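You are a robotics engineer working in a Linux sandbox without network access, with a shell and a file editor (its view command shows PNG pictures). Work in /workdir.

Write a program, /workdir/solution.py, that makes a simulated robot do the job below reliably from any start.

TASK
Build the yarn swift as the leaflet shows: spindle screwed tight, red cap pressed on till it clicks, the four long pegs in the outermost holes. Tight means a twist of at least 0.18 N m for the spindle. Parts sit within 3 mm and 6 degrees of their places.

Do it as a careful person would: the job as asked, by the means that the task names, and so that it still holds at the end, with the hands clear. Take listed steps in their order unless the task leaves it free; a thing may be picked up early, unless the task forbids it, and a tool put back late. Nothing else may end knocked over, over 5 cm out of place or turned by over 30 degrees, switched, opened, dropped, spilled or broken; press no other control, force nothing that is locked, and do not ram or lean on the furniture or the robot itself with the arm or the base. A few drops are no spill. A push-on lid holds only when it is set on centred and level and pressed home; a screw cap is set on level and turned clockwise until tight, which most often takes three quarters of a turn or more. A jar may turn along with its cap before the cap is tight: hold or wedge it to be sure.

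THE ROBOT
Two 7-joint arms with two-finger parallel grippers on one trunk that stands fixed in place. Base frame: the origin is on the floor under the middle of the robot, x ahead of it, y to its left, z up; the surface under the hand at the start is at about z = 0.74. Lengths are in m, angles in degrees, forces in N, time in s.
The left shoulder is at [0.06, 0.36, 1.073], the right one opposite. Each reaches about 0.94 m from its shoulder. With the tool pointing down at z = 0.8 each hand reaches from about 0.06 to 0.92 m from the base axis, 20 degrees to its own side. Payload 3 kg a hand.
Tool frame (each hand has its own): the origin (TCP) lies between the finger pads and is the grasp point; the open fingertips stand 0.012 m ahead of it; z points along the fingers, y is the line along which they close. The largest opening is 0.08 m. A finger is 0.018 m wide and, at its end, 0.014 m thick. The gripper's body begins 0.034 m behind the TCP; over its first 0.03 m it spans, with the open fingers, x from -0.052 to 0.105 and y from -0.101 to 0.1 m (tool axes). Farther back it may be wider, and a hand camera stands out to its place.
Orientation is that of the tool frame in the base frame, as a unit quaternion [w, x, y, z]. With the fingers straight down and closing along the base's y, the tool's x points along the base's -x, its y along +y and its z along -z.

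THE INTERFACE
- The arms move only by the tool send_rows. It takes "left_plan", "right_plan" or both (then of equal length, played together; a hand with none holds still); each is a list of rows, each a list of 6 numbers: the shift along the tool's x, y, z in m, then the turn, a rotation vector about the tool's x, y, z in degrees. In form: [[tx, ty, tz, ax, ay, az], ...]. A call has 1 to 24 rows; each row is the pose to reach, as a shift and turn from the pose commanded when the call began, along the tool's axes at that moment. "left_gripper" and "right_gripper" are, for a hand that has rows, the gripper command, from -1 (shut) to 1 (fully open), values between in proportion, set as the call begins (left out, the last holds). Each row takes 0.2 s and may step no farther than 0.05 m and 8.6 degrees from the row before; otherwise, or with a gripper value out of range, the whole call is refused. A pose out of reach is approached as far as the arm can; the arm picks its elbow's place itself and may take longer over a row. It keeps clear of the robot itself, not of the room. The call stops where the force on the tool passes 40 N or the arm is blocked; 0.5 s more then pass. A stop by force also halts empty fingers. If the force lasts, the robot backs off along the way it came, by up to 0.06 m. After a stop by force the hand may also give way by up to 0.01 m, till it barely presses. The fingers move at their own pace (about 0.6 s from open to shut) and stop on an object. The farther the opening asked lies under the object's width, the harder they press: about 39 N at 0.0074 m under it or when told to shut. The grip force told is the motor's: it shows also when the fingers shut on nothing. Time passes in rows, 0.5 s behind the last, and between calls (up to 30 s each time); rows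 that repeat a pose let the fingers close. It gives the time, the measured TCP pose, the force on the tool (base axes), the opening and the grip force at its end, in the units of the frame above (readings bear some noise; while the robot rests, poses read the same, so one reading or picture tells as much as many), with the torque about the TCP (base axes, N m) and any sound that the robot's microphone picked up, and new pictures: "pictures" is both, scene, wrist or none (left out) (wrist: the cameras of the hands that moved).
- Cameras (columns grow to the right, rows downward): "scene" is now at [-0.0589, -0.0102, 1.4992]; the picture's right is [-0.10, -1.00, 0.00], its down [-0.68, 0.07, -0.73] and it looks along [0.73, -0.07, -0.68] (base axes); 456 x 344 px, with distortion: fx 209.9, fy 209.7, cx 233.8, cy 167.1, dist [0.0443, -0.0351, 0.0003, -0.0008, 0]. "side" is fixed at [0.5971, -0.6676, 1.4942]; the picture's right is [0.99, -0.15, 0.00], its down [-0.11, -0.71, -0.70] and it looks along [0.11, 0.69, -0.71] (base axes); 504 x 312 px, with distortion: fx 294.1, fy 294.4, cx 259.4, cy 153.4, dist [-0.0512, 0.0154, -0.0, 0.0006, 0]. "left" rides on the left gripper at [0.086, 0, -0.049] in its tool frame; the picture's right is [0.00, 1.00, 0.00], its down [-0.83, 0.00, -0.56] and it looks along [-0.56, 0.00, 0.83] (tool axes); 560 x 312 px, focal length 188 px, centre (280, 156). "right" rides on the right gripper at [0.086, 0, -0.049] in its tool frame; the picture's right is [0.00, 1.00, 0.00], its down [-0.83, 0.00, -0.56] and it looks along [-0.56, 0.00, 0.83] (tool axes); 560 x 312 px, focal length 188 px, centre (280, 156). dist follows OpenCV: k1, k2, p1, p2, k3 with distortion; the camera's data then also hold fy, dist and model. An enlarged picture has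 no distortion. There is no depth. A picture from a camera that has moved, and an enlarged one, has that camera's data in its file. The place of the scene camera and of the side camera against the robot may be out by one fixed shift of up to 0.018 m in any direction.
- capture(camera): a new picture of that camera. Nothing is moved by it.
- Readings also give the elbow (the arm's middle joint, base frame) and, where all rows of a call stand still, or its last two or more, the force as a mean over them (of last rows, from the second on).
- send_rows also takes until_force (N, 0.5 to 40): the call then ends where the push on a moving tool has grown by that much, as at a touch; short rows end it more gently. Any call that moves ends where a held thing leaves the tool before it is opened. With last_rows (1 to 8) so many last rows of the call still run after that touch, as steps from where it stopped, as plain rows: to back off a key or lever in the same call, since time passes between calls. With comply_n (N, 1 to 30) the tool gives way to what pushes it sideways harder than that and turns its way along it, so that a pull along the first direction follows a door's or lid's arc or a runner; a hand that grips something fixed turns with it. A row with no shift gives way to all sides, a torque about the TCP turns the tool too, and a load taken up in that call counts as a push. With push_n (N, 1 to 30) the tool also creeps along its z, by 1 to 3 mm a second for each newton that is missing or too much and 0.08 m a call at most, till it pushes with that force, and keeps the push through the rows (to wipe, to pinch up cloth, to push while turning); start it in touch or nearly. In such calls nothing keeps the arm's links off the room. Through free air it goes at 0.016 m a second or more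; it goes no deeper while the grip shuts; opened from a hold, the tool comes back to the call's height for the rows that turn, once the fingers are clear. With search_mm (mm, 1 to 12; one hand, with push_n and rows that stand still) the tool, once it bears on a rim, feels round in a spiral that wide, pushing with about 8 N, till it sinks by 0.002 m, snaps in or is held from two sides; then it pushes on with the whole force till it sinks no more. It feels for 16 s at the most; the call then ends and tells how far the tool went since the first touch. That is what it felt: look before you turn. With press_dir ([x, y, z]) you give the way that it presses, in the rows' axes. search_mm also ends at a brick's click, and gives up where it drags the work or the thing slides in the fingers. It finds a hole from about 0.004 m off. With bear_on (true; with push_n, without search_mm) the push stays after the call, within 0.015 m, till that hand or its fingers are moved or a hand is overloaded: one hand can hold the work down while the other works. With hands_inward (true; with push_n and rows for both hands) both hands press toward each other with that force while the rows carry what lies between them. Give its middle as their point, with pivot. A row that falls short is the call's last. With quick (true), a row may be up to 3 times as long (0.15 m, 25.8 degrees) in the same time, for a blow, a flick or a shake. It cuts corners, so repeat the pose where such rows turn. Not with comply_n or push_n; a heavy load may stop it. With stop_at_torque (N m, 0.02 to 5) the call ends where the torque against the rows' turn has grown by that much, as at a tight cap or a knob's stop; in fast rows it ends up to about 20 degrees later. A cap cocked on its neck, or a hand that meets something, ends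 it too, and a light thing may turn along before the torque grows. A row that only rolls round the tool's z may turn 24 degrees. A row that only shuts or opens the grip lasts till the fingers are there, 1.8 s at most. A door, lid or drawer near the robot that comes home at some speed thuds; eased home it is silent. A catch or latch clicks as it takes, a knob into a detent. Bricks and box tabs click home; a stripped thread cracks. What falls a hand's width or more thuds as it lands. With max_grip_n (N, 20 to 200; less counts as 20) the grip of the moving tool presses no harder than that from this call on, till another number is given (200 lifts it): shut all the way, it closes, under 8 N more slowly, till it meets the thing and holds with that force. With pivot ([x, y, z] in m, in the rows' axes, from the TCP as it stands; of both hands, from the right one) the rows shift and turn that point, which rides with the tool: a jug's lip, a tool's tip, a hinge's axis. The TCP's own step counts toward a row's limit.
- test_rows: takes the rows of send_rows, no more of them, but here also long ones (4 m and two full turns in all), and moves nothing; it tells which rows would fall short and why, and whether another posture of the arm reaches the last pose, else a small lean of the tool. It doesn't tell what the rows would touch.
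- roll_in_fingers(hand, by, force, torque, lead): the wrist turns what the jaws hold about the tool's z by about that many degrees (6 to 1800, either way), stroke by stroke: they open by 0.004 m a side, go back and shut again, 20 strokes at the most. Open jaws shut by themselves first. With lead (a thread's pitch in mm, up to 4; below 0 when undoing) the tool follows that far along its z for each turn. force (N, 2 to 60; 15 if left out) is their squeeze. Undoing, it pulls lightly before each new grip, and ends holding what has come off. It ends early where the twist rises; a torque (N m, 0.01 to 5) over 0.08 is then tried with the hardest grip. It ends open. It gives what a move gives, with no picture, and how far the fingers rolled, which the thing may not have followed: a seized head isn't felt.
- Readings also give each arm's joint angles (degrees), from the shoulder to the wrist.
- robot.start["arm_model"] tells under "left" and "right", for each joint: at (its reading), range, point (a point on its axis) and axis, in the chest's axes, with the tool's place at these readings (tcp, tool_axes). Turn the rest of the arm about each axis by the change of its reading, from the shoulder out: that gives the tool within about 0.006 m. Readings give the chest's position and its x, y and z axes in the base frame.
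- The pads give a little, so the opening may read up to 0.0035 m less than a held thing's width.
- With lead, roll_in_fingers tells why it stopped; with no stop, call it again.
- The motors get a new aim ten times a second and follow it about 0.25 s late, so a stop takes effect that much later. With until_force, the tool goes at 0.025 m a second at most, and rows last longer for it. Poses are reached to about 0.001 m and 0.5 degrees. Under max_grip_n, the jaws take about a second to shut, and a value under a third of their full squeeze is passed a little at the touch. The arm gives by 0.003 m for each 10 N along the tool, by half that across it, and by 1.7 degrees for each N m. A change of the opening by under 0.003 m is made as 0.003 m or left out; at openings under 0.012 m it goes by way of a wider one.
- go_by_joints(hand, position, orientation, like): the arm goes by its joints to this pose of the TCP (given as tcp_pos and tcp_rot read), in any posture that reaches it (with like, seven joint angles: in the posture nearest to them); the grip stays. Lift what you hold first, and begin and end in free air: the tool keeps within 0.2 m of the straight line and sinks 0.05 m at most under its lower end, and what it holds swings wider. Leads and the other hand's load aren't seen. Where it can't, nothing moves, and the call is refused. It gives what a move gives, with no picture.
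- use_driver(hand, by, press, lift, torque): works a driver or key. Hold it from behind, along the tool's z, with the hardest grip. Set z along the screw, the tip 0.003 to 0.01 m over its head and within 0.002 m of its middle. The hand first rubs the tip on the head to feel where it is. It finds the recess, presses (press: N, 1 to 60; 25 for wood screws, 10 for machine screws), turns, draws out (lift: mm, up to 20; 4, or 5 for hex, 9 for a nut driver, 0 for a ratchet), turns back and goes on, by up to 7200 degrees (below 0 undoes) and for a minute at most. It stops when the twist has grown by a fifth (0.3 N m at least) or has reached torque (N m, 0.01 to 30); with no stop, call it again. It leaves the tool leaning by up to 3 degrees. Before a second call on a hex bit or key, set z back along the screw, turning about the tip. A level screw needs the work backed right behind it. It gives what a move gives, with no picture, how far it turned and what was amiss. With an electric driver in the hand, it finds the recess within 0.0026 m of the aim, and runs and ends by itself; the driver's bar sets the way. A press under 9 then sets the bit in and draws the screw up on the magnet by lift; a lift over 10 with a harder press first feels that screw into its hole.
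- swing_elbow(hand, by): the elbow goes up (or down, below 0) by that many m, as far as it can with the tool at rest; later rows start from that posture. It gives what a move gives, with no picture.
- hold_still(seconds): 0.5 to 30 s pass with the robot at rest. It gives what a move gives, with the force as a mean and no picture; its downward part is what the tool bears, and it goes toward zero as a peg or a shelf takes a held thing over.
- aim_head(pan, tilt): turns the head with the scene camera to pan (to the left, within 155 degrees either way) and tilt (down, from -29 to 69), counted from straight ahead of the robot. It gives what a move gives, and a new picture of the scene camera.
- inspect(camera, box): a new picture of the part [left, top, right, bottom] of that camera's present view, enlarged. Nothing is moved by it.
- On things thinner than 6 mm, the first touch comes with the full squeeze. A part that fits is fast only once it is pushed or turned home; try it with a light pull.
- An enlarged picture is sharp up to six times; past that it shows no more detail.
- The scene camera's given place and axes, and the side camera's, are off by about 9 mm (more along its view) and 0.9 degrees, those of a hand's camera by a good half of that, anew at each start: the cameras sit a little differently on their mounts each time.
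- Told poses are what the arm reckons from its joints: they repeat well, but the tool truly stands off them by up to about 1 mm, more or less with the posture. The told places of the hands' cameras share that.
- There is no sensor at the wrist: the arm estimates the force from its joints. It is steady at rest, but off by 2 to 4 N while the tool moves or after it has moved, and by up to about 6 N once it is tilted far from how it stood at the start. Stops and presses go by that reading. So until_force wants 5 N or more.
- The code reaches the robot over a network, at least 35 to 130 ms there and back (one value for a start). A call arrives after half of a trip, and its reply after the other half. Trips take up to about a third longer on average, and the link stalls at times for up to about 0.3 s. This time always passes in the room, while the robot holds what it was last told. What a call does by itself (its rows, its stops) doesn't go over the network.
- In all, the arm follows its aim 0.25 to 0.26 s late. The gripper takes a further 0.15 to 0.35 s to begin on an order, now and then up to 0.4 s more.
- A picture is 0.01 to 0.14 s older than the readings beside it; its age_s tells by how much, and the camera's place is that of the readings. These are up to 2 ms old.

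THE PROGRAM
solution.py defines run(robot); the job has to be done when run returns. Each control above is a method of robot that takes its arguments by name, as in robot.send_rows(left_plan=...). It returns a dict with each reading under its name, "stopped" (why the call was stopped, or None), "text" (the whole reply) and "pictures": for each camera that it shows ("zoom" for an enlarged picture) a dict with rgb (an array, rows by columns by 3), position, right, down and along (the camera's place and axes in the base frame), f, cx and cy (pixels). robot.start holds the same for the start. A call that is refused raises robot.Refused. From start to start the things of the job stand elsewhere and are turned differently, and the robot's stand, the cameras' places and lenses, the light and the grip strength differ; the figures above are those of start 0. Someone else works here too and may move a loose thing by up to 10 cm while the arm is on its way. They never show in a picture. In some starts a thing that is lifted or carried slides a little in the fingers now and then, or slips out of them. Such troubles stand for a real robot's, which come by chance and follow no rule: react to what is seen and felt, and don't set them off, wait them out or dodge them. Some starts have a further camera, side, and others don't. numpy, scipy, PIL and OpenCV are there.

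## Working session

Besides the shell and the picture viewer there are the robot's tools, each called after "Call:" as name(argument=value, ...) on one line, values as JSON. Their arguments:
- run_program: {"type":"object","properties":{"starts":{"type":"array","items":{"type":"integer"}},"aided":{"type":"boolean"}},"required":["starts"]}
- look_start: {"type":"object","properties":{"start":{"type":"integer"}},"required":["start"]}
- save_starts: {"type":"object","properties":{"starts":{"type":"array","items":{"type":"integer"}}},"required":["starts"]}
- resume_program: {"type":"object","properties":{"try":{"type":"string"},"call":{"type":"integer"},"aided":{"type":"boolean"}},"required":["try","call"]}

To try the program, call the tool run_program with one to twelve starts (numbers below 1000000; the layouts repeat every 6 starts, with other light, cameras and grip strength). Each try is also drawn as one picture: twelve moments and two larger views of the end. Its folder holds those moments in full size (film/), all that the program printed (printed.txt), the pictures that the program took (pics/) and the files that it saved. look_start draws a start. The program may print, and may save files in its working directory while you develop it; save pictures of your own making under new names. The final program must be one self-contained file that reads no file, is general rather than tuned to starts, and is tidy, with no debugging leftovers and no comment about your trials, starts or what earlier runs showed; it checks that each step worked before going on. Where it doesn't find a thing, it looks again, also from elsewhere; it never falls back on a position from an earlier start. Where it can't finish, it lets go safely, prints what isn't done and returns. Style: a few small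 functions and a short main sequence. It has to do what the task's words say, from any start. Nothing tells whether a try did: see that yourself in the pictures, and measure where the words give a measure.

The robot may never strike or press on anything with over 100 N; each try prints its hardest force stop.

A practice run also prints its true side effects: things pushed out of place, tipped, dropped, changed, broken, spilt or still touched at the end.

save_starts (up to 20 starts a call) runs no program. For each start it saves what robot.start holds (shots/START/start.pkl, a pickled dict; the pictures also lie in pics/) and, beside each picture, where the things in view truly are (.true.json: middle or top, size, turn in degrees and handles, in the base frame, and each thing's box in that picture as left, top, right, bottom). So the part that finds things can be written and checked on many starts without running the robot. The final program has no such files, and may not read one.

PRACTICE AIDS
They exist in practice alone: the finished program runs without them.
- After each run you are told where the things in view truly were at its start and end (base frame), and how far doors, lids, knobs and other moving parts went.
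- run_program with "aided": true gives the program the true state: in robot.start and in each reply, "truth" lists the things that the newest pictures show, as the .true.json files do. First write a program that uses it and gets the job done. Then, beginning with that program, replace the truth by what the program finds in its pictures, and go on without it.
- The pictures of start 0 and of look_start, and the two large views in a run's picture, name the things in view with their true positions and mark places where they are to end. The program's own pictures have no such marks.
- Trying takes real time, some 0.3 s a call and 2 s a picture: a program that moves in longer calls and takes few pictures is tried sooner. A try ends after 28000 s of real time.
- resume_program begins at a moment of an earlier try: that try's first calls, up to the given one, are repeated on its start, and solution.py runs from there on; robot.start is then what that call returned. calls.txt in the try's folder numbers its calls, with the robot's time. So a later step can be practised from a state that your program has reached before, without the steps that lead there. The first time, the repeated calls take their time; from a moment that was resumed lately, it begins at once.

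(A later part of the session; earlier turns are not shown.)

```bash
cd /workdir; cat dev/e_bench.py
```

```text
# ---------------------------------------------------------------- the bench

HOVER = 0.075


def both_ways(pose):
    return [pose, pose * flat(0, 0, 0, 180)]


def nearer_way(pose, like):
    return min(both_ways(pose), key=lambda way: abs(wrap(way.yaw - like.yaw)))


def any_way(pose):
    return [flat(*pose.p, yaw) for yaw in range(0, 360, 10)]


def bar_grips(offsets, tilts):
    """Grips across a bar, as the tool's pose in the bar's frame; the bar's middle lies on the camera's side."""
    return [Pose(-towards(side) * offset * MM + Z * 0.016, tool(side, tilt))
            for offset in offsets for tilt in tilts for side in (0, 180)]


def round_grips(part, height, tilts, depths=(0,)):
    """Grips on an upright round part, those with the camera on its far side first."""
    away = heading(part.pose.p - vec(0.06, np.sign(part.pose.p[1]) * 0.36, 0)) - part.pose.yaw
    axes = [tool(away + side, tilt) for tilt in tilts for side in sorted(range(-90, 91, 10), key=abs)]
    return [Pose((Z * height - R[:, 2] * depth) * MM, R) for depth in depths for R in axes]


def fallen_grips(part, shares, tilts, sides=(180,)):
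    """Grips at these shares of the length of a round part that fell over; at side 180 the camera faces its foot."""
    axes = [turn(-Y * 90 * round(part.pose.lean / 90)) @ tool(side, tilt) for tilt in tilts for side in sides]
    return [Pose(Z * share * part.size[2] - R[:, 2] * depth * MM, R)
            for R in axes for share in shares for depth in (2, 5, 7.5, 10.5)]


def loose_grips(part):
    """Any grip by which a part can be moved about on the table."""
    if not part.is_round:
        return bar_grips((35, 60, -35, 80, -60, 95, -80, 108, -100), (0, 10, 20, 30, -10, 40))
    if part.pose.lean > 45:
        return fallen_grips(part, (0.6, 0.75, 0.9), (0, 20, 40), (180, 0))
    return round_grips(part, part.size[2] / 2 / MM, (0,), (0, 11))


class Bench(Kit):
    """Both hands, and where everything was last seen."""

    def __init__(self, robot):
        super().__init__()
        reading, self.sounds = dict(robot.start), []
        self.hands = [Hand(robot, name, reading, self.sounds) for name in ("right", "left")]
        self.edge = None
        self.helper = None
        self.surveys = 0

    # ------------------------------------------------------------ moving

    def clearance(self, points, skip=()):
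        return min([t.distance(points) for t in self.things if t.pose and t not in skip], default=1)

    def admits(self, hand, tcp, part, margin=2 * MM):
        """Whether the hand can hold the part at this pose without touching anything else."""
        if not hand.reaches(tcp.moved((tcp.p - hand.shoulder) * margin)):
            return False
        points = tcp(gripper_hull(part.size[1] + 0.012))
        return points[:, 2].min() > TABLE + MM and self.clearance(points, [part]) > margin

    def travel(self, hand, goal, width=None):
        """Goes to the goal at the lowest height at which the way is clear, even if a round load slides down."""
        points = gripper_hull(max(hand.opening, width or 0))
        if hand.load:
            sag = Z * 0.02 * (hand.load.is_round and hand.load.pose.lean < 30)
            points = np.vstack([points, hand.grasp(hand.load.hull), hand.grasp(hand.load.hull - sag)])
        start, top = hand.pose, max(hand.pose.p[2], goal.p[2])
        for z in np.arange(top, top + 0.25, 0.012):
            up, over = (Pose((*pose.p[:2], z), pose.R) for pose in (start, goal))
            swept = np.vstack([pose(points) for pose in hand.path(up, over, 0.02, 5)])
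            if self.clearance(swept, [hand.load]) > 0.009 and swept[:, 2].min() > TABLE + 2 * MM:
                break
        stopped = hand.move(up, over, step=0.025 if hand.load else 0.04, width=width)["stopped"]
        if stopped or z > goal.p[2] and hand.move(goal, step=0.01 if goal.p[2] < 0.97 else 0.04)["stopped"]:
            raise Trouble(f"the {hand.name} hand was stopped on its way")

    def retire(self, hand):
        rest = Pose((0.52, 0.5 * hand.sign, 0.98), tool(45 * hand.sign, 0))
        if norm(hand.pose.p - rest.p) > 0.01 and hand is not self.helper:
            self.travel(hand, rest)
            hand.straighten()

    def nearest(self, point):
        return min(self.hands, key=lambda hand: norm(hand.shoulder - point))

    def other(self, hand):
        return next(other for other in self.hands if other is not hand)

    def make_way(self, hand):
        self.retire(self.other(hand))

    def points_near(self, point):
        """Points on the table, the nearest first."""
        points = [vec(self.edge + x, y, TABLE) for x in np.arange(0.05, 0.3, 0.04) for y in grid(0.56, 0.04)]
        return sorted(points, key=lambda p: norm(p - point))

    # ------------------------------------------------------------ looking

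    def overlook(self, hand):
        """Takes the hand high over the table, to another place each time."""
        x, y = ((0.57, 0.22), (0.6, 0.36), (0.54, 0.14))[self.surveys % 3]
        if not self.surveys:
            hand.rise(max(0.0, 1.0 - hand.pose.p[2]))
        self.travel(hand, Pose((x, y * hand.sign, 1.04), tool(0, 38)), None if hand.load else 0.08)

    def survey(self):
        """Looks over the whole table and notes where the trays and the loose bars lie."""
        for hand in self.hands:
            self.overlook(hand)
        self.surveys += 1
        for hand in self.hands:
            if not hand.calibrated:
                hand.calibrate()
        pictures = [hand.picture() for hand in self.hands]
        floor = top_view(pictures, TABLE, ("table", "white"))[:, 80:-80].mean(1) < 0.3
        self.edge = self.edge or CELLS[np.flatnonzero(floor[:70]).max(initial=0), 0, 0]
        found = [t for t in self.things if t.built]
        for kind in ([self.board], [self.dark], [self.pale], [self.holder, self.foot, self.cross]):
            sought = [t for t in kind if not t.built and not self.holding(t)]
            places = [flat(*t.pose.p[:2], TABLE, t.pose.yaw) for t in sought if t.pose]
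            places += self.spots(pictures, kind[0], 0.015, found, len(kind) + 1)
            if self.board in kind:
                places += [place * flat(0, 0, 0, 90) for place in places]
            for place in places:
                if sought and all(norm(place.p - t.pose.p) > 0.02 for t in found):
                    thing = self.identify(place, sought)
                    found += [thing] * bool(thing)
                    sought = [t for t in sought if t is not thing]
        for tray, mark in ((self.holder, self.blue), (self.board, self.cap)):
            for seen in self.spots(pictures, mark, 0.042) if tray.pose and not mark.pose else []:
                tray.pose = min(both_ways(tray.pose), key=lambda p: norm((p * mark.slot).p - seen.p))
        for thing in self.things:
            if thing.tray and thing.tray.pose and not (thing.astray or self.holding(thing)):
                thing.pose = thing.tray.pose * thing.slot
        missing = [t.name for t in self.things if not t.pose]
        if missing:
            raise Trouble("not found: " + ", ".join(missing))

    def spots(self, pictures, thing, height, taken=(), count=1, lying=False):
        """Where patches of the thing's colour and shape show, apart from the things that are taken."""
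        view = top_view(pictures, TABLE + height, thing.colours) * (CELLS[..., 0] > self.edge)
        for other in taken:
            cells = np.abs((CELLS - other.pose.p[:2]) @ other.pose.R[:2, :2])
            view[np.all(cells < other.size[:2] / 2 + 8 * MM, axis=2)] = 0
        shape = (thing.size[2], max(thing.size[1], 0.014), False) if lying else (*thing.size[:2], thing.is_round)
        found = patches(view.astype(np.float32), *shape, count)
        return [flat(x, y, TABLE, yaw) for score, x, y, yaw in found if score > 0.3]

    def identify(self, place, things):
        """Which of the things lies about at this place on the table, if any."""
        hand = min(self.hands, key=lambda hand: norm(hand.pose.p - place.p))
        picture = hand.picture(place(things[0].hull), 0.03)
        spread = (20, 20, 0.1, 0.05, 0.05, 9)
        fits = [(*best_fit(picture, t.outline, scan(picture, t.outline, place, 40, 6, count=3), spread), t) for t in things]
        pose, quality, thing = max(fits, key=lambda f: f[1])
        log_fit(picture, thing.outline, pose, quality, thing.name, ["%.2f" % f[1] for f in fits], prior=place)  # DEBUG
        if quality > 0.56:
            thing.pose, thing.astray = nearer_way(pose, thing.pose or pose), False
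            return thing

    def settle(self, part, pose):
        """Where the part would come to rest on whatever lies under this pose."""
        middle = Z * part.size[2] / 2
        under = [t for t in self.things if t is not part and t.distance(pose(part.hull)) < 0.03]

        def dropped(roll, pitch):
            swung = pose.swung(roll * towards(along) + pitch * towards(along + 90), pose(middle))
            points = swung(part.hull)
            room = [over[beside < 0].min(initial=1) for t in under for beside, over in t.gaps(points)]
            return swung.moved(-Z * min(room + [points[:, 2].min() - TABLE]))

        along = heading(pose.R[:, 2] if pose.lean > 45 else pose.R[:, 0])
        rolls = [0] if pose.lean > 45 else grid(18, 6)
        return min((dropped(roll, pitch) for roll in rolls for pitch in grid(24, 1)), key=lambda p: p(middle)[2])

    def find(self, thing):
        """Looks from above, and from two more places, for a thing that fell or was knocked."""
        last, slot = thing.middle, thing.tray and thing.tray.pose * thing.slot
        hand = self.nearest(last)
        taken = [t for t in self.things if t.colours == thing.colours and t is not thing and not thing.built]
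        self.make_way(hand)
        for x, y in ((-0.1, 0), (-0.04, 0.12), (-0.14, -0.08)):
            above = (np.clip(last[0] + x, 0.5, 0.72), np.clip(last[1] + y * hand.sign, -0.55, 0.55), 1.0)
            self.travel(hand, Pose(above, tool(0, 38)), None if hand.load else 0.08)
            height = thing.pose.p[2] + thing.size[2] - TABLE if thing.built else 0.015
            spots = self.spots([hand.picture()], thing, height, taken, 5, thing.size[2] > 2 * thing.size[0])
            choices = [[pose] for pose in (slot, thing.pose if thing.built else thing.seat) if pose]
            for spot in sorted(spots, key=lambda spot: norm(spot.p - last)):
                rests = [spot.moved(Z * (thing.pose.p[2] - TABLE))] if thing.built else thing.rests(spot)
                settled = [] if thing.built else [self.settle(thing, pose) for pose in rests]
                choices.append(rests + [a for a, b in zip(settled, rests) if norm(a.p - b.p) > 2 * MM])
            for poses in choices:
                picture = self.view(hand, thing, 25, poses[0](thing.hull))
                guesses = [g for pose in poses for g in scan(picture, thing.outline, pose, 16, 8, count=2)]
                lean = 0.3 if thing.built else 2
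                pose, quality = best_fit(picture, thing.outline, guesses, (9, 9, lean, lean, lean, 3))
                log_fit(picture, thing.outline, pose, quality, thing.name, "find", prior=poses[0])  # DEBUG
                if quality > 0.55:
                    level = thing.levelled(pose)
                    if not thing.built and np.abs(level(thing.hull) - pose(thing.hull)).max() < 3.5 * MM:
                        pose = level
                    self.place(thing, pose if thing.is_round else nearer_way(pose, thing.pose))
                    thing.tray = thing.tray if poses[0] is slot else None
                    return
        thing.pose = slot or thing.pose

    def view(self, hand, thing, margin, points=None):
        """A picture of the thing, with all that may hide it."""
        if points is None:
            points = thing.pose(thing.hull[np.abs(thing.hull[:, 0]) < 0.125])
        picture = hand.picture(points, (margin + 4) * MM)
        for other in self.things:
            if other.pose and other not in (thing, thing.whole):
                picture.screens += other.screens(MM if other is hand.load else -2 * MM)
        return picture

    def sight(self, hand, thing, half, swing=0, spread=None, points=None, outline=None):
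        """Measures a thing that stands within half (mm) and swing (degrees) of where it was last seen."""
        outline, upright = outline or thing.outline, thing.pose.lean < 3
        play = 3 if abs(wrap(thing.pose.lean, 90)) > 3 else thing.play if upright else 0.2
        spread = spread or (9, 9, 2 if play == 3 else 0.5, play, play, 3)
        picture = self.view(hand, thing, half, points)
        guesses = scan(picture, outline, thing.pose, half, 0 if thing.is_round and upright else swing or half / 3)
        pose, quality = best_fit(picture, outline, guesses, spread)
        log_fit(picture, outline, pose, quality, thing.name, prior=thing.pose)  # DEBUG
        if quality < 0.45:
            raise Lost(thing, "is not seen where it should be")
        self.place(thing, pose)

    def place(self, thing, pose):
        """Notes a thing's pose; if it is part of the swift, the other parts go with it."""
        hub, was, whole = self.foot.pose.p, thing.pose, thing.whole
        shift, spin = (pose.p - was.p) * (1, 1, 0), wrap(pose.yaw - was.yaw) * (not thing.is_round)
        if norm((was.p - hub)[:2]) > 0.05:
            shift, spin = 0, wrap(heading(pose.p - hub) - heading(was.p - hub))
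        group = self.rotor if whole in self.rotor else [self.foot, self.cross]
        for other in self.things if whole.built else ():
            angle = Z * spin * (other in group)
            other.seat = other.seat and other.seat.swung(angle, hub).moved(shift)
            other.pose = other.pose.swung(angle, hub).moved(shift) if other.built else other.pose
        thing.pose = pose

    def seated(self, part):
        """Whether the part was last seen in its seat; if so it counts as built from now on."""
        seen, seat = part.pose, part.seat
        if seat and not self.holding(part) and not part.built:
            if norm(seen.p - seat.p) < 9 * MM and seen.p[2] - seat.p[2] < 3 * MM and seen.lean < 5:
                part.pose, part.tray, part.built = seat, None, True
                self.place(part, flat(*seen.p[:2], seat.p[2], seen.yaw))
        return part.built

    # ------------------------------------------------------------ handling

    def holding(self, part):
        return next((hand for hand in self.hands if hand.load is part), None)

    def choose(self, part, pose, grips, goals, margin=2 * MM):
        """The first grip, and its hand, that serves with the part at the pose and at one of its goals, if any."""
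        hands = sorted(set(self.hands) - {self.helper}, key=lambda hand: norm(hand.shoulder - pose.p))
        for grip in grips:
            for hand in hands:
                ends = (self.admits(hand, goal * grip, part) for goal in goals)
                if self.admits(hand, pose * grip, part, margin) and (not goals or any(ends)):
                    return hand, grip
        return None, None

    def close_on(self, hand, part, grip):
        goal = part.pose * grip
        hand.move(goal.moved(Z * 0.03), step=0.01)
        free = hand.force[2]
        for _ in range(4):
            if hand.move(goal, step=0.005, until_force=10)["stopped"] or hand.force[2] - free > 7:
                hand.rise(0.03, step=0.01)
                raise Lost(part, "cannot be reached: the hand meets something")
            if norm(hand.pose.p - goal.p) < 0.7 * MM:
                break
        hand.jaws(0)

    def pick(self, part, grips, goals):
        """Finds the part and closes a hand on it."""
        if self.holding(part):
            return self.holding(part)
        for half in (14, 4):
            hand, grip = self.choose(part, part.pose, grips, goals)
            if not hand:
                raise Trouble(f"no way to grip the {part.name}")
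            hover = (part.pose * grip).moved(Z * HOVER)
            if half < 14 and norm(hover.p - hand.pose.p) < 0.02 and norm(rotvec(hover.R @ hand.pose.R.T)) < 12:
                break
            self.make_way(hand)
            self.travel(hand, hover, part.size[1] + 0.012)
            self.sight(hand, part, half)
        self.close_on(hand, part, grip)
        hand.load, hand.grasp, hand.origin = part, hand.pose.inverse() * part.pose, part.pose
        hand.grasp.p[1] -= hand.grasp(grip.p)[1]
        hand.feel_load()
        return hand

    def check_load(self, hand):
        """Measures anew how the load sits in the fingers; it may have slid or swung between them."""
        def measure(picture, pose, half, swing):
            guesses = scan(picture, part.outline, pose, half, swing, hand.pose.R.T[[0, 2]], hand.pose.p, 1 + half // 5)
            return best_fit(picture, part.outline, guesses, [3] * 6)

        hand.feel_load()
        part = hand.load
        picture = self.view(hand, part, 2)
        pose, quality = measure(picture, part.pose, 2, 0)
        log_fit(picture, part.outline, pose, quality, "held " + part.name, prior=part.pose)  # DEBUG
        if quality < 0.8:
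            picture = self.view(hand, part, 30)
            for half, swing in ((10, 10), (24, 2), (40, 24)):
                other = measure(picture, part.pose, half, swing)
                if other[1] > quality + 0.1:
                    pose, quality = other
                    log_fit(picture, part.outline, pose, quality, "held " + part.name, "wide", prior=part.pose)  # DEBUG
        if quality < 0.5:
            raise Trouble(f"the {part.name} is not seen in the fingers")
        hand.grasp, part.pose = hand.pose.inverse() * pose, pose

    def release(self, hand):
        part, hand.load = hand.load, None
        hand.relax()
        hand.jaws(part.size[1] + 0.012)
        hand.rise(HOVER, step=0.02)

    def put_back(self, hand):
        """Returns the load, if there is one, to where it was taken."""
        if hand.load:
            hand.load.astray = True
            self.make_way(hand)
            self.travel(hand, hand.origin.moved(Z * 0.04) * hand.grasp.inverse())
            with suppress(Trouble):
                self.check_load(hand)
        if hand.load:
            hand.ease(hand.origin, (0.018, 0.012))
            self.release(hand)
```

```bash
cd /workdir; cat dev/f_steps.py dev/g_main.py
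```

```text
# ---------------------------------------------------------------- moving parts about

def shift(bench, part, goal):
    """Moves a part to another place on the table."""
    hand = bench.pick(part, loose_grips(part), [goal])
    hand.rise(5 * MM)
    bench.travel(hand, goal.moved(Z * 5 * MM) * hand.grasp.inverse())
    bench.check_load(hand)
    hand.carry(goal, step=2 * MM, until_force=8)
    bench.release(hand)
    part.pose = goal
    bench.sight(hand, part, 10)


def spin(bench, angle):
    """Turns the arms on the spindle."""
    def arc(arm, grip):
        return [arm.pose.moved(0, Z * a) * grip for a in np.linspace(0, angle, 2 + int(abs(angle) / 4))]

    ways = [(hand, arm, grip) for grip in bar_grips((100,), (0, 15, -15)) for arm in (bench.dark, bench.pale)
            for hand in reversed(bench.hands) if not hand.load and bench.admits(hand, arm.pose * grip, arm)
            and all(hand.reaches(pose.moved(pose.p / 50)) for pose in arc(arm, grip))]
    if not ways:
        raise Trouble("no way to turn the arms")
    hand, arm, grip = ways[0]
    bench.make_way(hand)
    bench.travel(hand, (arm.pose * grip).moved(Z * HOVER), 0.042)
    bench.sight(hand, arm, 4, 8)
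    bench.close_on(hand, arm, grip)
    hand.follow(arc(arm, arm.pose.inverse() * hand.pose), until_force=12)
    bench.place(arm, flat(*arm.pose.p, (hand.pose * grip.inverse()).yaw))
    hand.jaws(0.042)
    hand.rise(HOVER, step=0.02)
    bench.sight(hand, arm, 4, 5)


def take(bench, part, grips, goals):
    """Grips a part; one that lies awkwardly is first drawn to a free place."""
    def serves(place):
        return (bench.clearance(place(part.hull), [part]) > 0.03 and bench.choose(part, place, grips, goals, 0.015)[0]
                and bench.choose(part, part.pose, loose_grips(part), [place])[0])

    if not bench.holding(part) and not bench.choose(part, part.pose, grips, goals)[0]:
        if bench.pale.built and not bench.choose(part, part.pose, loose_grips(part), ())[0]:
            spin(bench, 45)
        if not bench.choose(part, part.pose, loose_grips(part), ())[0]:
            raise Lost(part, "lies where no hand can grip it")
        spins = (0, 45, -45, 90, -90, 135, -135, 180) if part.pose.lean > 45 else (0,)
        places = (part.levelled(part.pose, point, a) for point in bench.points_near(part.middle) for a in spins)
        place = next(filter(serves, places), None)
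        if not place:
            raise Trouble(f"no room to grip the {part.name}")
        shift(bench, part, place)
    return bench.pick(part, grips, goals)


def stand_up(bench, part):
    """Brings a round part that fell over upright: the cap on the table, a slim part between the fingers."""
    def way(point, yaw):
        """The tool's poses with the part's foot on the table: tilted back as far as it goes, and upright."""
        start = part.laid(point, yaw, lean)
        return start * hand.grasp.inverse(), Pose(start.p + Z * (height + 8 * MM), tool(yaw + 180))

    slim = part is not bench.cap
    hand = take(bench, part, fallen_grips(part, (0.75 if slim else 0.5,), (40,)), ())
    hand.rise(0.03, step=0.005)
    bench.check_load(hand)
    hull, height = hand.grasp.inverse()(gripper_hull(hand.opening)), hand.grasp.inverse()(Z * 8 * MM)[2]
    lean = next(a for a in range(0, 180, 3) if part.laid(Z * 0, 0, a)(hull)[:, 2].min() > 2 * MM)
    for point in bench.points_near(part.middle):
        start, end = way(point, heading(point - hand.shoulder) + 135 * hand.sign + 180)
        if all(bench.admits(hand, pose.moved(Z * 2 * MM), part, 0.02) for pose in (start, end)):
            break
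    else:
        raise Trouble(f"no room to stand the {part.name} up")
    bench.travel(hand, start.moved(Z * 8 * MM))
    hand.move(start, step=2 * MM, until_force=8)
    if not slim:
        bench.release(hand)
        return bench.find(part)
    hand.press(12)
    hand.follow(hand.path(hand.pose, end, 2 * MM, 3), push_n=12, press_dir=(-hand.pose.R[2]).tolist())
    hand.relax()
    hand.grasp = hand.pose.inverse() * flat(*hand.pose.p[:2], TABLE, part.pose.yaw)
    hand.rise(0.03, step=0.005)
    bench.check_load(hand)


def set_upright(bench, part):
    """Sees to it that a round part is upright, wherever it is."""
    for _ in range(3):
        if part.pose.lean > 45:
            stand_up(bench, part)
    if part.pose.lean > 45:
        raise Trouble(f"the {part.name} lies on its side")


# ---------------------------------------------------------------- joining parts

SHAFT = 81.5


def over(part, z, yaw=0):
    """The place on a part's axis, z mm over the table."""
    return flat(*part.pose((0, 0, part.size[2]))[:2], TABLE + z * MM, yaw)


def on_shaft(part):
    """A stacked part's outline together with the shaft."""
    bottom = (part.pose.p[2] - TABLE) / MM
    return part.outline if part.name == "spindle" else with_shaft(part.outline, part.size[2] / MM + 1, SHAFT - bottom)


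def aim(bench, hand, target, seats, entry, reach, **look):
    """Sees the load and its target from one place, beside the way in, then brings the load over its seat."""
    def effort(seat):
        tcp = seat.moved(Z * entry) * hand.grasp.inverse()
        cramped = sum(not bench.admits(hand, tcp, part, margin) for margin in (0, 0.012))
        return abs(hand.side(tcp) - hand.side(hand.pose)) + 400 * cramped

    part = hand.load
    hand.rise(max(0.025, seats()[0].p[2] + entry + 0.01 - part.pose.p[2]), step=0.005)
    bench.make_way(hand)
    for height in (0.03, 0.01):
        tcp = min(seats(), key=effort) * hand.grasp.inverse()
        aside = turn(Z * hand.side(tcp)) @ (-0.027 * X if part.is_round else 0.06 * Y)
        bench.travel(hand, tcp.moved(Z * (entry + height) + aside))
        bench.check_load(hand)
    centre = seats()[0].p
    points = np.vstack([centre + Z * entry, flat(*centre[:2], target.pose.p[2])(circle(reach, 0)[:, :3] * MM)])
    bench.sight(hand, target, 6 if target.is_round else 12, points=points, **look)
    part.seat = min(seats(), key=lambda seat: abs(wrap(seat.yaw - part.pose.yaw)))
    if effort(part.seat) > 800:
        raise Trouble(f"the {part.name} sits badly in the fingers")
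    hand.carry(part.seat.moved(Z * (entry + 0.005)), step=0.02)


def lower(hand, edges, stop=0):
    """Brings the load down past the edges at these heights, to `stop` over its seat."""
    if not hand.ease(hand.load.seat, edges, stop):
        hand.carry(hand.load.seat.moved(Z * (edges[0] + 0.018)), step=4 * MM)
        raise Trouble(f"the {hand.load.name} does not go down")


def let_go(bench, hand):
    """Releases the load and checks that it sits in its seat."""
    part = hand.load
    bench.release(hand)
    part.pose = part.seat
    lean = part.play if part.is_round else 2
    bench.sight(hand, part, 6, spread=(5, 5, 3, lean, lean, 3))
    if not bench.seated(part):
        raise Trouble(f"the {part.name} does not sit in its place")


# ---------------------------------------------------------------- the feet and the spindle

TIGHT = 0.18
# The cross foot's way into the lap, as shifts (mm) and tilts about its middle (degrees): each notch
# takes hold of the other foot with one wall first and draws it into line.
LAP = [(42, 3, 30, 0, 10), (42, 3, 20, 0, 10), (42, -2, 20, 0, 10), (42, -9, 16.5, 0, 0), (42, -9, 13, 4, 0),
       (2.5, -9, 10, 4, 0), (-2, -9, 9.8, 4, 0), (-9, -9, 8, 0, 0), (-9, -9, 0, 0, 0)]


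def park(bench, arm):
    """Lays an arm aside, along the table's edge, to clear the middle."""
    places = [flat(bench.edge + x, y, TABLE, 90) for y in (-0.44, -0.5, 0.5) for x in np.arange(0.04, 0.2, 0.005)]
    free = [p for p in places if bench.clearance(p(arm.hull), [arm]) > 0.034]
    if not free:
        raise Trouble(f"no room for the {arm.name}")
    if bench.holding(arm) or norm(free[0].p - arm.pose.p) > 0.02:
        shift(bench, arm, nearer_way(free[0], arm.pose))


def set_foot(bench):
    """Brings the foot to a place that both hands reach and where the arms can swing."""
    def room(place):
        feet = np.vstack([place(bench.foot.hull), (place * flat(0, 0, 0, 90))(bench.cross.hull)])
        arms = place(circle(230, 55)[:, :3] * MM)
        return min(bench.clearance(feet, [bench.foot]), bench.clearance(arms) + 0.01, 0.025)

    places = [flat(bench.edge + x, y, TABLE, 90) for x in (0.14, 0.16, 0.18) for y in (-0.03, -0.06, 0, -0.09, 0.03)]
    shift(bench, bench.foot, nearer_way(max(places, key=room), bench.foot.pose))
    bench.foot.built = True


def cross_feet(bench, cross):
    def seats():
        return both_ways(flat(*bench.foot.pose.p[:2], TABLE, bench.foot.pose.yaw + 90))

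    hand = take(bench, cross, bar_grips((35,), (0, 10, -10, 20)), seats())
    aim(bench, hand, bench.foot, seats, 0.02, 80)
    way = max(both_ways(cross.seat), key=lambda way: (way.inverse() * cross.seat * hand.grasp.inverse()).p[0])
    poses = [way * Pose(vec(x, y, z) * MM, turn((roll, pitch, 0))) * way.inverse() * cross.seat
             for x, y, z, pitch, roll in LAP]
    hand.carry(poses[0])
    hand.carry(*poses[1:], step=2 * MM, spin=1.5, until_force=10)
    if cross.pose.p[2] > TABLE + 3 * MM:
        hand.rise(0.025, step=4 * MM)
        raise Trouble("the cross foot does not go into the lap")
    bench.place(bench.foot, flat(*poses[-1].p, bench.foot.pose.yaw))
    let_go(bench, hand)


def set_spindle(bench, spindle):
    def seats():
        return any_way(over(bench.cross, 10))

    set_upright(bench, spindle)
    hand = bench.pick(spindle, round_grips(spindle, 56, (0,)), seats())
    aim(bench, hand, bench.cross, seats, 0.01, 25)
    lower(hand, (0.01,))
    hand.load, spindle.tray, spindle.built = None, None, True


def wind(hand, shaft):
    """Turns the spindle by its shaft until it is down and the fingers begin to slide on it."""
    for _ in range(12):
        hand.jaws(0.02)
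        hand.move(Pose(shaft, tool(hand.mid_side(hand.pose) + 140)), step=0.01, spin=8.4)
        hand.jaws(0)
        hand.press(15)
        height = hand.pose.p[2]
        hand.press(15, 270, 48)
        sunk = height - hand.pose.p[2]
        print("   stroke", "%.1f" % (sunk / MM), hand.pose.p)  # DEBUG
        hand.relax()
        if sunk > 3.5 * MM:
            break
    hand.jaws(0.05)


def tighten(bench, hand, push):
    """Twists the spindle by its collar while pressing the feet on the table; gives whether it is tight."""
    cross, radius, spin = bench.cross, 0.015, 30
    grip = Pose((*cross.pose.p[:2], TABLE + 0.042), tool(heading(cross.pose.p - hand.shoulder) + 10 * hand.sign, 40))
    hand.move(hand.pose.moved(Z * 0.04), grip.moved(Z * 0.06))
    bench.sight(hand, cross, 5, 12)
    before = cross.pose.yaw
    hand.move(grip.moved((cross.pose.p - grip.p) * (1, 1, 0)), step=0.005, until_force=10)
    hand.jaws(0)
    hand.press(push)
    height = hand.pose.p[2]
    hand.press(push, spin, 12)
    sunk = height - hand.pose.p[2]
    hand.relax()
    hand.jaws(0.05)
    hand.rise(0.06)
    bench.sight(hand, cross, 5, spin + 2)
    # Pads that slide round the collar slide down it too, in the ratio of the twisting force to the push.
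    twist = radius * push * radius * np.radians(spin) / sunk if sunk > MM else 0
    print("   feet turned %.1f sunk %.1f twist %.2f" % (wrap(before - cross.pose.yaw), sunk / MM, twist))  # DEBUG
    return twist > 1.2 * TIGHT or wrap(before - cross.pose.yaw) > 4


def screw_spindle(bench):
    spindle = bench.spindle
    hand = min(bench.hands, key=lambda hand: norm(hand.pose.p - spindle.pose.p))
    spindle.pose = over(spindle, 2)
    for push in (10, 8, 10, 6):
        if hand.opening > 0.02:
            bench.make_way(hand)
            bench.travel(hand, Pose(spindle.pose.p + Z * 0.115, tool(hand.mid_side(spindle.pose) + 140)), 0.05)
            bench.sight(hand, bench.cross, 8)
        wind(hand, vec(*spindle.pose.p[:2], TABLE + 0.062))
        if tighten(bench, hand, push):
            bench.sight(hand, spindle, 3, spread=(1, 1, 6, 0.5, 0.5, 3))
            height, spindle.pose = spindle.pose.p[2] - TABLE, over(spindle, 2)
            if height < 5 * MM:
                return
    raise Trouble("the spindle does not get tight")


# ---------------------------------------------------------------- the stack on the spindle

def stack_ring(bench, ring, below, z):
    def seats():
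        return any_way(over(below, z))

    def free(gap):
        return bench.admits(hand, ring.seat.moved(Z * gap) * hand.grasp.inverse(), ring, 0)

    entry = (SHAFT - z) * MM
    grips = round_grips(ring, ring.size[2] / 2 / MM, (25, 10, 0), (7, 9, 11))
    hand = take(bench, ring, grips, [seat.moved(Z * entry) for seat in seats()])
    aim(bench, hand, below, seats, entry, 22, outline=on_shaft(below))
    lower(hand, (entry,), next(filter(free, np.arange(0.5, 12) * MM), 0.008))
    let_go(bench, hand)


def stack_arm(bench, arm, below, along, angle):
    def seats():
        return both_ways(over(below, 51, along.pose.yaw + angle))

    entry = (SHAFT - 51) * MM
    hand = take(bench, arm, bar_grips((30,), (0, 10, -10, 20)), [seat.moved(Z * entry) for seat in seats()])
    aim(bench, hand, below, seats, entry, 22 if below.is_round else 70, outline=on_shaft(below))
    lower(hand, (entry,) if below.is_round else (entry - 0.008, 0.008))
    let_go(bench, hand)


def clicked(bench):
    """Whether the cap has been heard to snap on, and not to pop off since."""
    heard = " ".join(bench.sounds)
    return heard.rfind("snap") > heard.rfind("pop")


def press_cap(bench):
    def seats():
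        return any_way(over(bench.pale, 73))

    cap, entry = bench.cap, (SHAFT - 73) * MM
    if not clicked(bench):
        cap.built = False
        set_upright(bench, cap)
        hand = take(bench, cap, round_grips(cap, 15, (0,)), [seat.moved(Z * entry) for seat in seats()])
        aim(bench, hand, bench.pale, seats, entry, 70, outline=on_shaft(bench.pale))
        hand.ease(cap.seat, (entry,), entry - 3 * MM)
        for force in (12, 20, 28):
            if not clicked(bench):
                hand.press(force, rows=6)
        if not clicked(bench):
            raise Trouble("the red cap does not click")
        bench.release(hand)
    cap.pose, cap.tray, cap.built = cap.seat, None, True


# ---------------------------------------------------------------- the pegs

def socket(arm, radius):
    """The stretch of an arm round one of its holes."""
    def outline(eye):
        edges = arm.outline(eye + X * radius) - vec(radius, 0, 0, 0, 0, 0)
        return edges[np.abs(edges[:, 0]) < 50]

    hole = Thing(f"hole in the {arm.name}", (40, 30, 16), arm.colours, outline)
    hole.pose, hole.whole = arm.pose * Pose(X * radius * MM), arm
    return hole


def peg_in(bench, hole):
    return next((p for p in bench.rotor if p.is_round and p.built and norm(p.pose.p - hole.pose.p) < 0.03), None)


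def brace(bench, hand, hole):
    """Sets the hand's shut fingers just over this end of an arm, or over its peg, so that it cannot rise."""
    def pose():
        poses = (Pose(part.pose(Z * part.size[2]) + Z * 0.0135, tool(hole.pose.yaw + side)) for side in (0, 180))
        return min(poses, key=lambda pose: abs(hand.side(pose) - hand.mid_side(pose)))

    part = peg_in(bench, hole) or hole
    bench.make_way(hand)
    bench.travel(hand, pose().moved(Z * 0.05), 0.05)
    bench.sight(hand, part, 8, 2, (9, 9, 1, 2, 2, 3))
    hand.jaws(0)
    hand.move(pose().moved(Z * 0.008))
    hand.move(pose(), step=0.002)
    bench.helper = hand


def push_home(hand, helper):
    """Pushes the peg into its hole in small steps, while the helper keeps the arm level."""
    seat, stop, free = hand.load.seat, helper.pose.moved(-Z * MM), hand.force[2]
    log = []  # DEBUG
    for _ in range(30):
        height, push = hand.load.pose.p[2] - seat.p[2], hand.force[2] - free
        log.append("%.0f:%.0f" % (height / MM, push))  # DEBUG
        if push > (28 if height > 0 else 16) or height < -7 * MM:
            break
        hand.carry(seat.moved(Z * (height - 2.5 * MM)))
        helper.move(stop)
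    print("   push", *log)  # DEBUG
    for _ in range(8):
        if hand.force[2] - free > 5:
            hand.rise(1.5 * MM)
            helper.rise(1.5 * MM)
    if height > MM:
        hand.rise(0.02, step=4 * MM)
    helper.rise(0.03, step=4 * MM)
    if height > MM:
        raise Trouble(f"the {hand.load.name} does not go into its hole")


def set_peg(bench, peg, places):
    """Pushes the peg into the nearest of these holes that is still free."""
    def seats():
        return [seat for seat in any_way(flat(*hole.pose(Z * 2 * MM)))
                if abs((seat * hand.grasp.inverse()).R[:, 1] @ hole.pose.R[:, 0]) < 0.1]

    def bearing(place):
        return wrap(heading(socket(*place).pose.p - bench.dark.pose.p) - 90 * hand.sign)

    set_upright(bench, peg)
    hand = bench.holding(peg) or bench.nearest(peg.pose.p)
    begun = peg.seat and not hand.load and norm(peg.pose.p - peg.seat.p) < 0.014
    arm, radius = min((p for p in places if not peg_in(bench, socket(*p))), key=lambda p: abs(bearing(p)))
    if abs(bearing((arm, radius))) > 22 and not begun:
        spin(bench, -bearing((arm, radius)))
    brace(bench, bench.other(hand), socket(arm, -np.sign(radius) * 210))
    hole = socket(arm, radius)
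    bench.pick(peg, round_grips(peg, peg.size[2] / MM - 16, (0, 15, 30)), any_way(hole.pose.moved(Z * 0.03)))
    if begun:
        peg.seat = flat(*peg.pose.p[:2], peg.seat.p[2], peg.pose.yaw)
    else:
        aim(bench, hand, hole, seats, 0.014, 30, spread=(9, 9, 3, 1, 1, 3))
    bench.helper = None
    push_home(hand, bench.other(hand))
    let_go(bench, hand)


def set_arms(bench):
    """Turns the arms to halfway between the feet."""
    for _ in range(3):
        angle = wrap(bench.foot.pose.yaw + 45 - bench.dark.pose.yaw, 180)
        if abs(angle) < 3:
            return
        spin(bench, angle)


# ---------------------------------------------------------------- the job

def plan(b):
    """The steps in the leaflet's order: name, function, arguments."""
    outer = [(arm, radius) for arm in (b.dark, b.pale) for radius in (210, -210)]
    return [("clear the pale arm away", park, b.pale), ("clear the dark arm away", park, b.dark),
            ("swift foot", set_foot), ("cross foot", cross_feet, b.cross),
            ("spindle set in", set_spindle, b.spindle), ("spindle tight", screw_spindle),
            ("spacer ring", stack_ring, b.spacer, b.spindle, 36),
            ("bearing washer", stack_ring, b.bearing, b.spacer, 46),
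            ("dark arm", stack_arm, b.dark, b.bearing, b.foot, 45),
            ("pale arm", stack_arm, b.pale, b.dark, b.dark, 90),
            ("top washer", stack_ring, b.washer, b.pale, 67), ("red cap", press_cap),
            *[(peg.name, set_peg, peg, outer) for peg in b.pegs],
            ("yarn end peg", set_peg, b.blue, [(b.pale, 75), (b.pale, -75)]),
            ("red cap still on", press_cap), ("arms between the feet", set_arms)]


def recover(bench, regrip):
    """Looks over the table, then closely at the swift and at all that went astray."""
    bench.helper = None
    for hand in bench.hands if regrip else ():
        bench.put_back(hand)
    bench.survey()
    swift = [thing for thing in (bench.dark, bench.cross, bench.foot) if thing.built][:1]
    for thing in swift + [thing for thing in bench.things if thing.astray and thing not in swift]:
        bench.find(thing)
        thing.astray = False


def attempt(bench, name, step, *arguments, tries=6):
    """Does a step; after a mishap it looks how things stand and starts the step anew. Gives whether it worked."""
    for number in range(tries):
        try:
            if number or not bench.surveys:
                recover(bench, regrip=number % 2 == 0)
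            if not (arguments and bench.seated(arguments[0])):
                step(bench, *arguments)
            return True
        except (Trouble, bench.hands[0].robot.Refused) as trouble:
            print(f"{name}: {trouble}")
            checkpoint(bench, "%s%d" % ("trouble", DBG['calls']))  # DEBUG
    return False


def run(robot):
    bench = Bench(robot)
    steps = plan(bench)
    while steps and attempt(bench, *steps[0]):
        steps.pop(0)
    bench.helper = None
    for hand in bench.hands:
        with suppress(Trouble, robot.Refused):
            bench.put_back(hand)
        with suppress(Trouble, robot.Refused):
            bench.retire(hand)
    print("Not done: " + ", ".join(step[0] for step in steps) if steps else "The swift is built.")
```

```bash
cd /workdir; cat dev/dbg.py dev/m3.py dev/m5.py dev/m6.py dev/mk.sh dev/s.sh dev/q.sh dev/p.sh dev/ed.py dev/off.py; ls runs | tail -20
```

```text
np.set_printoptions(precision=4, suppress=True, linewidth=170)
import os, pickle
DBG = dict(n=0, robot=None, t=0)
def draw(pic, outline, pose, scale=2, col=(0,255,0), im=None):
    if im is None: im=cv2.resize(np.ascontiguousarray(pic.rgb[:,:,::-1]).astype(np.uint8),None,fx=scale,fy=scale,interpolation=cv2.INTER_CUBIC)
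    for u in pic.trace(outline,pose)[1]:
        cv2.circle(im,tuple(np.round(((u+.5)*scale-.5)*8).astype(int).tolist()),int(4*scale)+2,col,-1,cv2.LINE_AA,3)
    return im
def show(P): return '(%.4f %.4f %.4f yaw %.2f lean %.2f)'%(*P.p,P.yaw,P.lean)
TRUE={'dark arm':'dark swift arm','pale arm':'pale swift arm','red cap':'spindle cap'}
def true_of(name,p):
    name=name.replace('held ',''); name=TRUE.get(name,name)
    if name.startswith('skein'): name='skein peg'
    c=[t for t in DBG.get('truth',[]) if t['name']==name]
    if not c: return ''
    t=min(c,key=lambda t:norm(vec(*t['centre'])-p))
    return 'true %s bot %.3f yaw %s tilt %s'%(t['centre'][:2],t['foot_top_z'][0],t['yaw'],t['tilt'])
def log_fit(pic, outline, pose, q, name, *more, prior=None):
    DBG['n']+=1
    print('  fit %d %s q=%.2f %s %s'%(DBG['n'],name,q,show(pose),true_of(name,pose.p)),*more)
    im=draw(pic,outline,pose,1); cv2.putText(im,"%s %.2f"%(name,q),(63,13),0,0.45,(0,255,255),1)
    cv2.imwrite('fit%03d.jpg'%DBG['n'],im)
    if q<0.7 or more or DBG.get('keep'): keep(pic,'fit%03d'%DBG['n'],prior or pose)
def keep(pic,name,pose):
    P=lambda p:(p.p,p.R)
    pickle.dump(dict(png=cv2.imencode('.png',pic.rgb.astype(np.uint8))[1],f=pic.f,c=pic.centre+.5,tcp=P(pic.tcp),mount=P(pic.tcp.inverse()*pic.camera),screens=[(P(a),b,c) for a,b,c in pic.screens],pose=P(pose),truth=DBG.get('truth')),open(name+'.pkl','wb'))
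def unkeep(f):
    d=pickle.load(open(f,'rb'))
    return Picture(dict(rgb=cv2.imdecode(d['png'],1),f=d['f'],cx=d['c'][0],cy=d['c'][1]),Pose(*d['tcp']),Pose(*d['mount']),[(Pose(*a),b,c) for a,b,c in d['screens']]),Pose(*d['pose']),d['truth']
_call=Hand.call
STD=('time','left_','right_','chest','head pan','stops so far')
def _logged(self,control,**a):
    r=_call(self,control,**a)
    if 'truth' in r and r.get('pictures'):
        T=r['truth']; DBG['truth']=T['things'] if isinstance(T,dict) else T
    DBG['calls']=DBG.get('calls',0)+1
    if control not in ('inspect','capture','test_rows'):
        open('joints.txt','a').write('%d %s %s %s %.0f\n'%(DBG['calls'],self.name[0],self.reading[self.name+'_joint angles'],self.pose.p,self.side(self.pose)))
        extra=[l for l in r['text'].split('\n') if not l.startswith(STD) and 'joints allow' not in l]
        opts={k:v for k,v in a.items() if not k.endswith('_plan') and not k.endswith('_gripper')}
        extra=[l.replace('the force on the tool changed by as much as was asked','touch').split('; the commanded')[0] for l in extra]; opts.pop('press_dir',0)
        key=str(extra)[:30]; same=key==DBG.get('last') and 'reach' in key; DBG['last']=key if extra else DBG.get('last')
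        if (extra and not same) or DBG.get('v'): st(self,'%s %s'%(opts,extra))
    return r
Hand.call=_logged
def st(h,tag=''):
    print('   #%d t=%.0f %s p=%s F=%s T=%s op=%.4f %s'%(DBG['calls'],h.reading['time'],h.name[0],h.pose.p,h.force,h.reading[h.name+'_ft_torque'],h.opening,tag))
import base64
def checkpoint(b,tag):
    P=lambda p: None if p is None else (p.p,p.R)
    S=dict(calls=DBG['calls'],edge=b.edge,surveys=b.surveys,sounds=b.sounds,
        things=[(P(t.pose),t.tray is not None,t.built) for t in b.things],more=[(P(t.seat),t.astray) for t in b.things],
        origins=[P(h.origin) for h in b.hands],
        hands=[(P(h.mount),P(h.grasp),b.things.index(h.load) if h.load else None) for h in b.hands])
    pickle.dump(S,open('ck_%s.pkl'%tag,'wb')); print('CHECKPOINT',tag,DBG['calls'])
def restore(b):
    S=pickle.loads(base64.b64decode(CK)); P=lambda p: None if p is None else Pose(*p)
    DBG['calls']=S['calls']; b.edge,b.surveys=S['edge'],S['surveys']; b.sounds+=S.get('sounds',[])
    for t,(p,tray,built) in zip(b.things,S['things']):
        t.pose,t.built=P(p),built
        if not tray: t.tray=None
    for t,(p,a) in zip(b.things,S.get('more',[])): t.seat,t.astray=P(p),a
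    for h,(m,g,l) in zip(b.hands,S['hands']):
        h.mount,h.grasp,h.load=P(m),P(g),None if l is None else b.things[l]; h.calibrated=True
    for h,o in zip(b.hands,S.get('origins',[])): h.origin=P(o)
TAGS='p1 p2 foot cross spindle tight spacer bearing dark pale washer cap peg0 peg1 peg2 peg3 blue cap2 finish'.split()
def run(robot):
    DBG['keep']=1
    b=Bench(robot); steps=list(zip(TAGS,plan(b)))
    if CK:
        restore(b); steps=steps[TAGS.index(TAG)+1:] if TAG in TAGS else steps
    for tag,step in steps:
        if not attempt(b,*step,tries=4):
            print('FAILED',tag); break
        checkpoint(b,tag)
    else:
        for hand in b.hands: b.retire(hand)
        print('ALL DONE')
    print(' '*1300+'.')
TAGS='p1 p2 foot cross spindle tight spacer bearing dark pale washer cap peg0 peg1 peg2 peg3 blue cap2 finish'.split()
_travel=Bench.travel
def dropping(self,hand,goal,width=None):
    if hand.load and DROP and hand.load.name==DROP[0][0]:
        name,f,dz=DROP.pop(0)
        mid=Pose(hand.pose.p+(goal.p-hand.pose.p)*(f,f,0)+Z*dz,hand.pose.R)
        _travel(self,hand,mid); part,hand.load=hand.load,None
        hand.jaws(part.size[1]+0.012); hand.call('hold_still',seconds=2)
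        raise Lost(part,'test drop')
    return _travel(self,hand,goal,width)
Bench.travel=dropping
def run(robot):
    DBG['keep']=1
    b=Bench(robot); steps=list(zip(TAGS,plan(b)))
    if CK:
        restore(b); steps=steps[TAGS.index(TAG)+1:] if TAG in TAGS else steps
    for tag,step in steps:
        if tag not in ONLY or (CK and TAG not in TAGS and tag!='x' and TAGS.index(tag)<TAGS.index(ONLY[0])): continue
        if TAG not in TAGS and tag==ONLY[0]: b.helper=None; recover(b,False)
        if not attempt(b,*step,tries=3):
            print('FAILED',tag); break
        checkpoint(b,tag)
    else: print('ALL DONE')
    print(' '*1300+'.')
_travel=Bench.travel
DROP=['spindle','spacer ring','bearing washer','top washer','red cap','skein peg 2','yarn end peg']
def dropping(self,hand,goal,width=None):
    if hand.load and DROP and hand.load.name==DROP[0]:
        DROP.pop(0); f=DBG['rng'].uniform(0.35,0.8)
        mid=Pose(hand.pose.p+(goal.p-hand.pose.p)*(f,f,0)+Z*0.01,hand.pose.R)
        _travel(self,hand,mid); part,hand.load=hand.load,None
        hand.jaws(part.size[1]+0.012); hand.call('hold_still',seconds=2)
        raise Lost(part,'test drop %.2f'%f)
    return _travel(self,hand,goal,width)
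Bench.travel=dropping
_run=run
def run(robot):
    DBG['rng']=np.random.default_rng(int(robot.start['pictures']['scene']['rgb'].sum())%1000)
    _run(robot)
#!/bin/bash
# usage: mk.sh main.py [run tag] -> debug build
cd /workdir; cat dev/a_head.py dev/b_vision.py dev/c_kit.py dev/d_hand.py dev/e_bench.py dev/f_steps.py dev/g_main.py dev/dbg.py $1 > solution.py
if [ -n "$2" ]; then f=$(ls runs/$2*/ck_$3.pkl | head -1); echo "TAG='$3'; CK='$(base64 -w0 $f)'" >> solution.py; python -c "import pickle;print('$f',pickle.load(open('$f','rb'))['calls'])"; else echo "CK=None" >> solution.py; fi
python -m py_compile solution.py
#!/bin/bash
# s.sh RUN : one line of events per start
for d in /workdir/runs/$1_*; do echo "== $(basename $d): $(grep -vE '^ +(fit|#|stroke|push|eased|feet)|^[ .]*$' $d/printed.txt | awk '/^CHECKPOINT/{last=$2"@"$3; next}{printf "[%s] %s; ",last,$0}' | cut -c1-${W:-700})"; done
#!/bin/bash
# q.sh run : log without the good fits
f=$(ls -d /workdir/runs/$1* | head -1)/printed.txt
grep -vE "fit .* q=(0\.[89]|1\.)|^ *File|^ *~|^ *\^|eased [0-9]$" $f | sed -e 's/lean //' -e "s/'until_force'/uf/; s/'//g; s/  */ /g" | grep -vE "^[ .]*$" | cut -c1-${W:-170} | awk '/^CHECKPOINT/{printf "[%s %s] ",$2,$3; next} /^ stroke/{printf "s%s ",$2; next}{print}'
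#!/bin/bash
# p.sh run [from] [to] : compact print of a run's log
f=$(ls -d /workdir/runs/$1* | head -1)/printed.txt
sed -n "${2:-1},${3:-999}p" $f | sed -e "s/, 'press_dir': \[[^]]*\]//" -e 's/lean //' -e "s/'until_force'/uf/; s/'//g; s/  */ /g" | cut -c1-${W:-260}
def sub(f,a,b,n=1):
    f='/workdir/dev/'+{'a':'a_head','b':'b_vision','c':'c_kit','d':'d_hand','e':'e_bench','f':'f_steps','g':'g_main'}.get(f,f)+'.py'
    s=open(f).read(); assert s.count(a)==n,(f,a,s.count(a)); open(f,'w').write(s.replace(a,b))
import json,pickle,glob,sys
src=''.join(open('/workdir/dev/%s.py'%n).read() for n in 'a_head b_vision c_kit d_hand e_bench f_steps g_main dbg'.split())
exec(src)
np.set_printoptions(precision=4, suppress=True, linewidth=170)
class R: pass
def bench(start):
    r=R(); r.start=pickle.load(open('/workdir/shots/%d/start.pkl'%start,'rb'))
    b=Bench(r); T={}
    for f in sum([glob.glob('/workdir/shots/%d/pics/*.true.json'%k) for k in range(start%6,20,6)],[]):
        j=json.load(open(f)); j=j['things'] if isinstance(j,dict) else j
        for t in j: T[(t['name'],tuple(t['centre']))]=t
    def get(n): return [t for t in T.values() if t['name']==n]
    def P(t,dy=0): return flat(*t['centre'][:2],TABLE,t['yaw']+dy)
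    for th,n in ((b.foot,'swift foot'),(b.cross,'cross foot'),(b.dark,'dark swift arm'),(b.pale,'pale swift arm'),(b.board,'parts board')):
        th.pose=P(get(n)[0])
    bl=get('yarn end peg')[0]; b.holder.pose=P(bl,90)*Pose((0.09,0,0))
    for t in b.things:
        if t.tray: t.pose=t.tray.pose*t.slot
    b.edge=0.534
    return b
046_start6
047_start9
048_start10
048_start12
048_start13
048_start14
048_start15
048_start16
048_start6
048_start7
049_start6
050_start6
050_start7
051_start7
052_start7
053_start2
053_start3
053_start4
053_start5
054_start4
```

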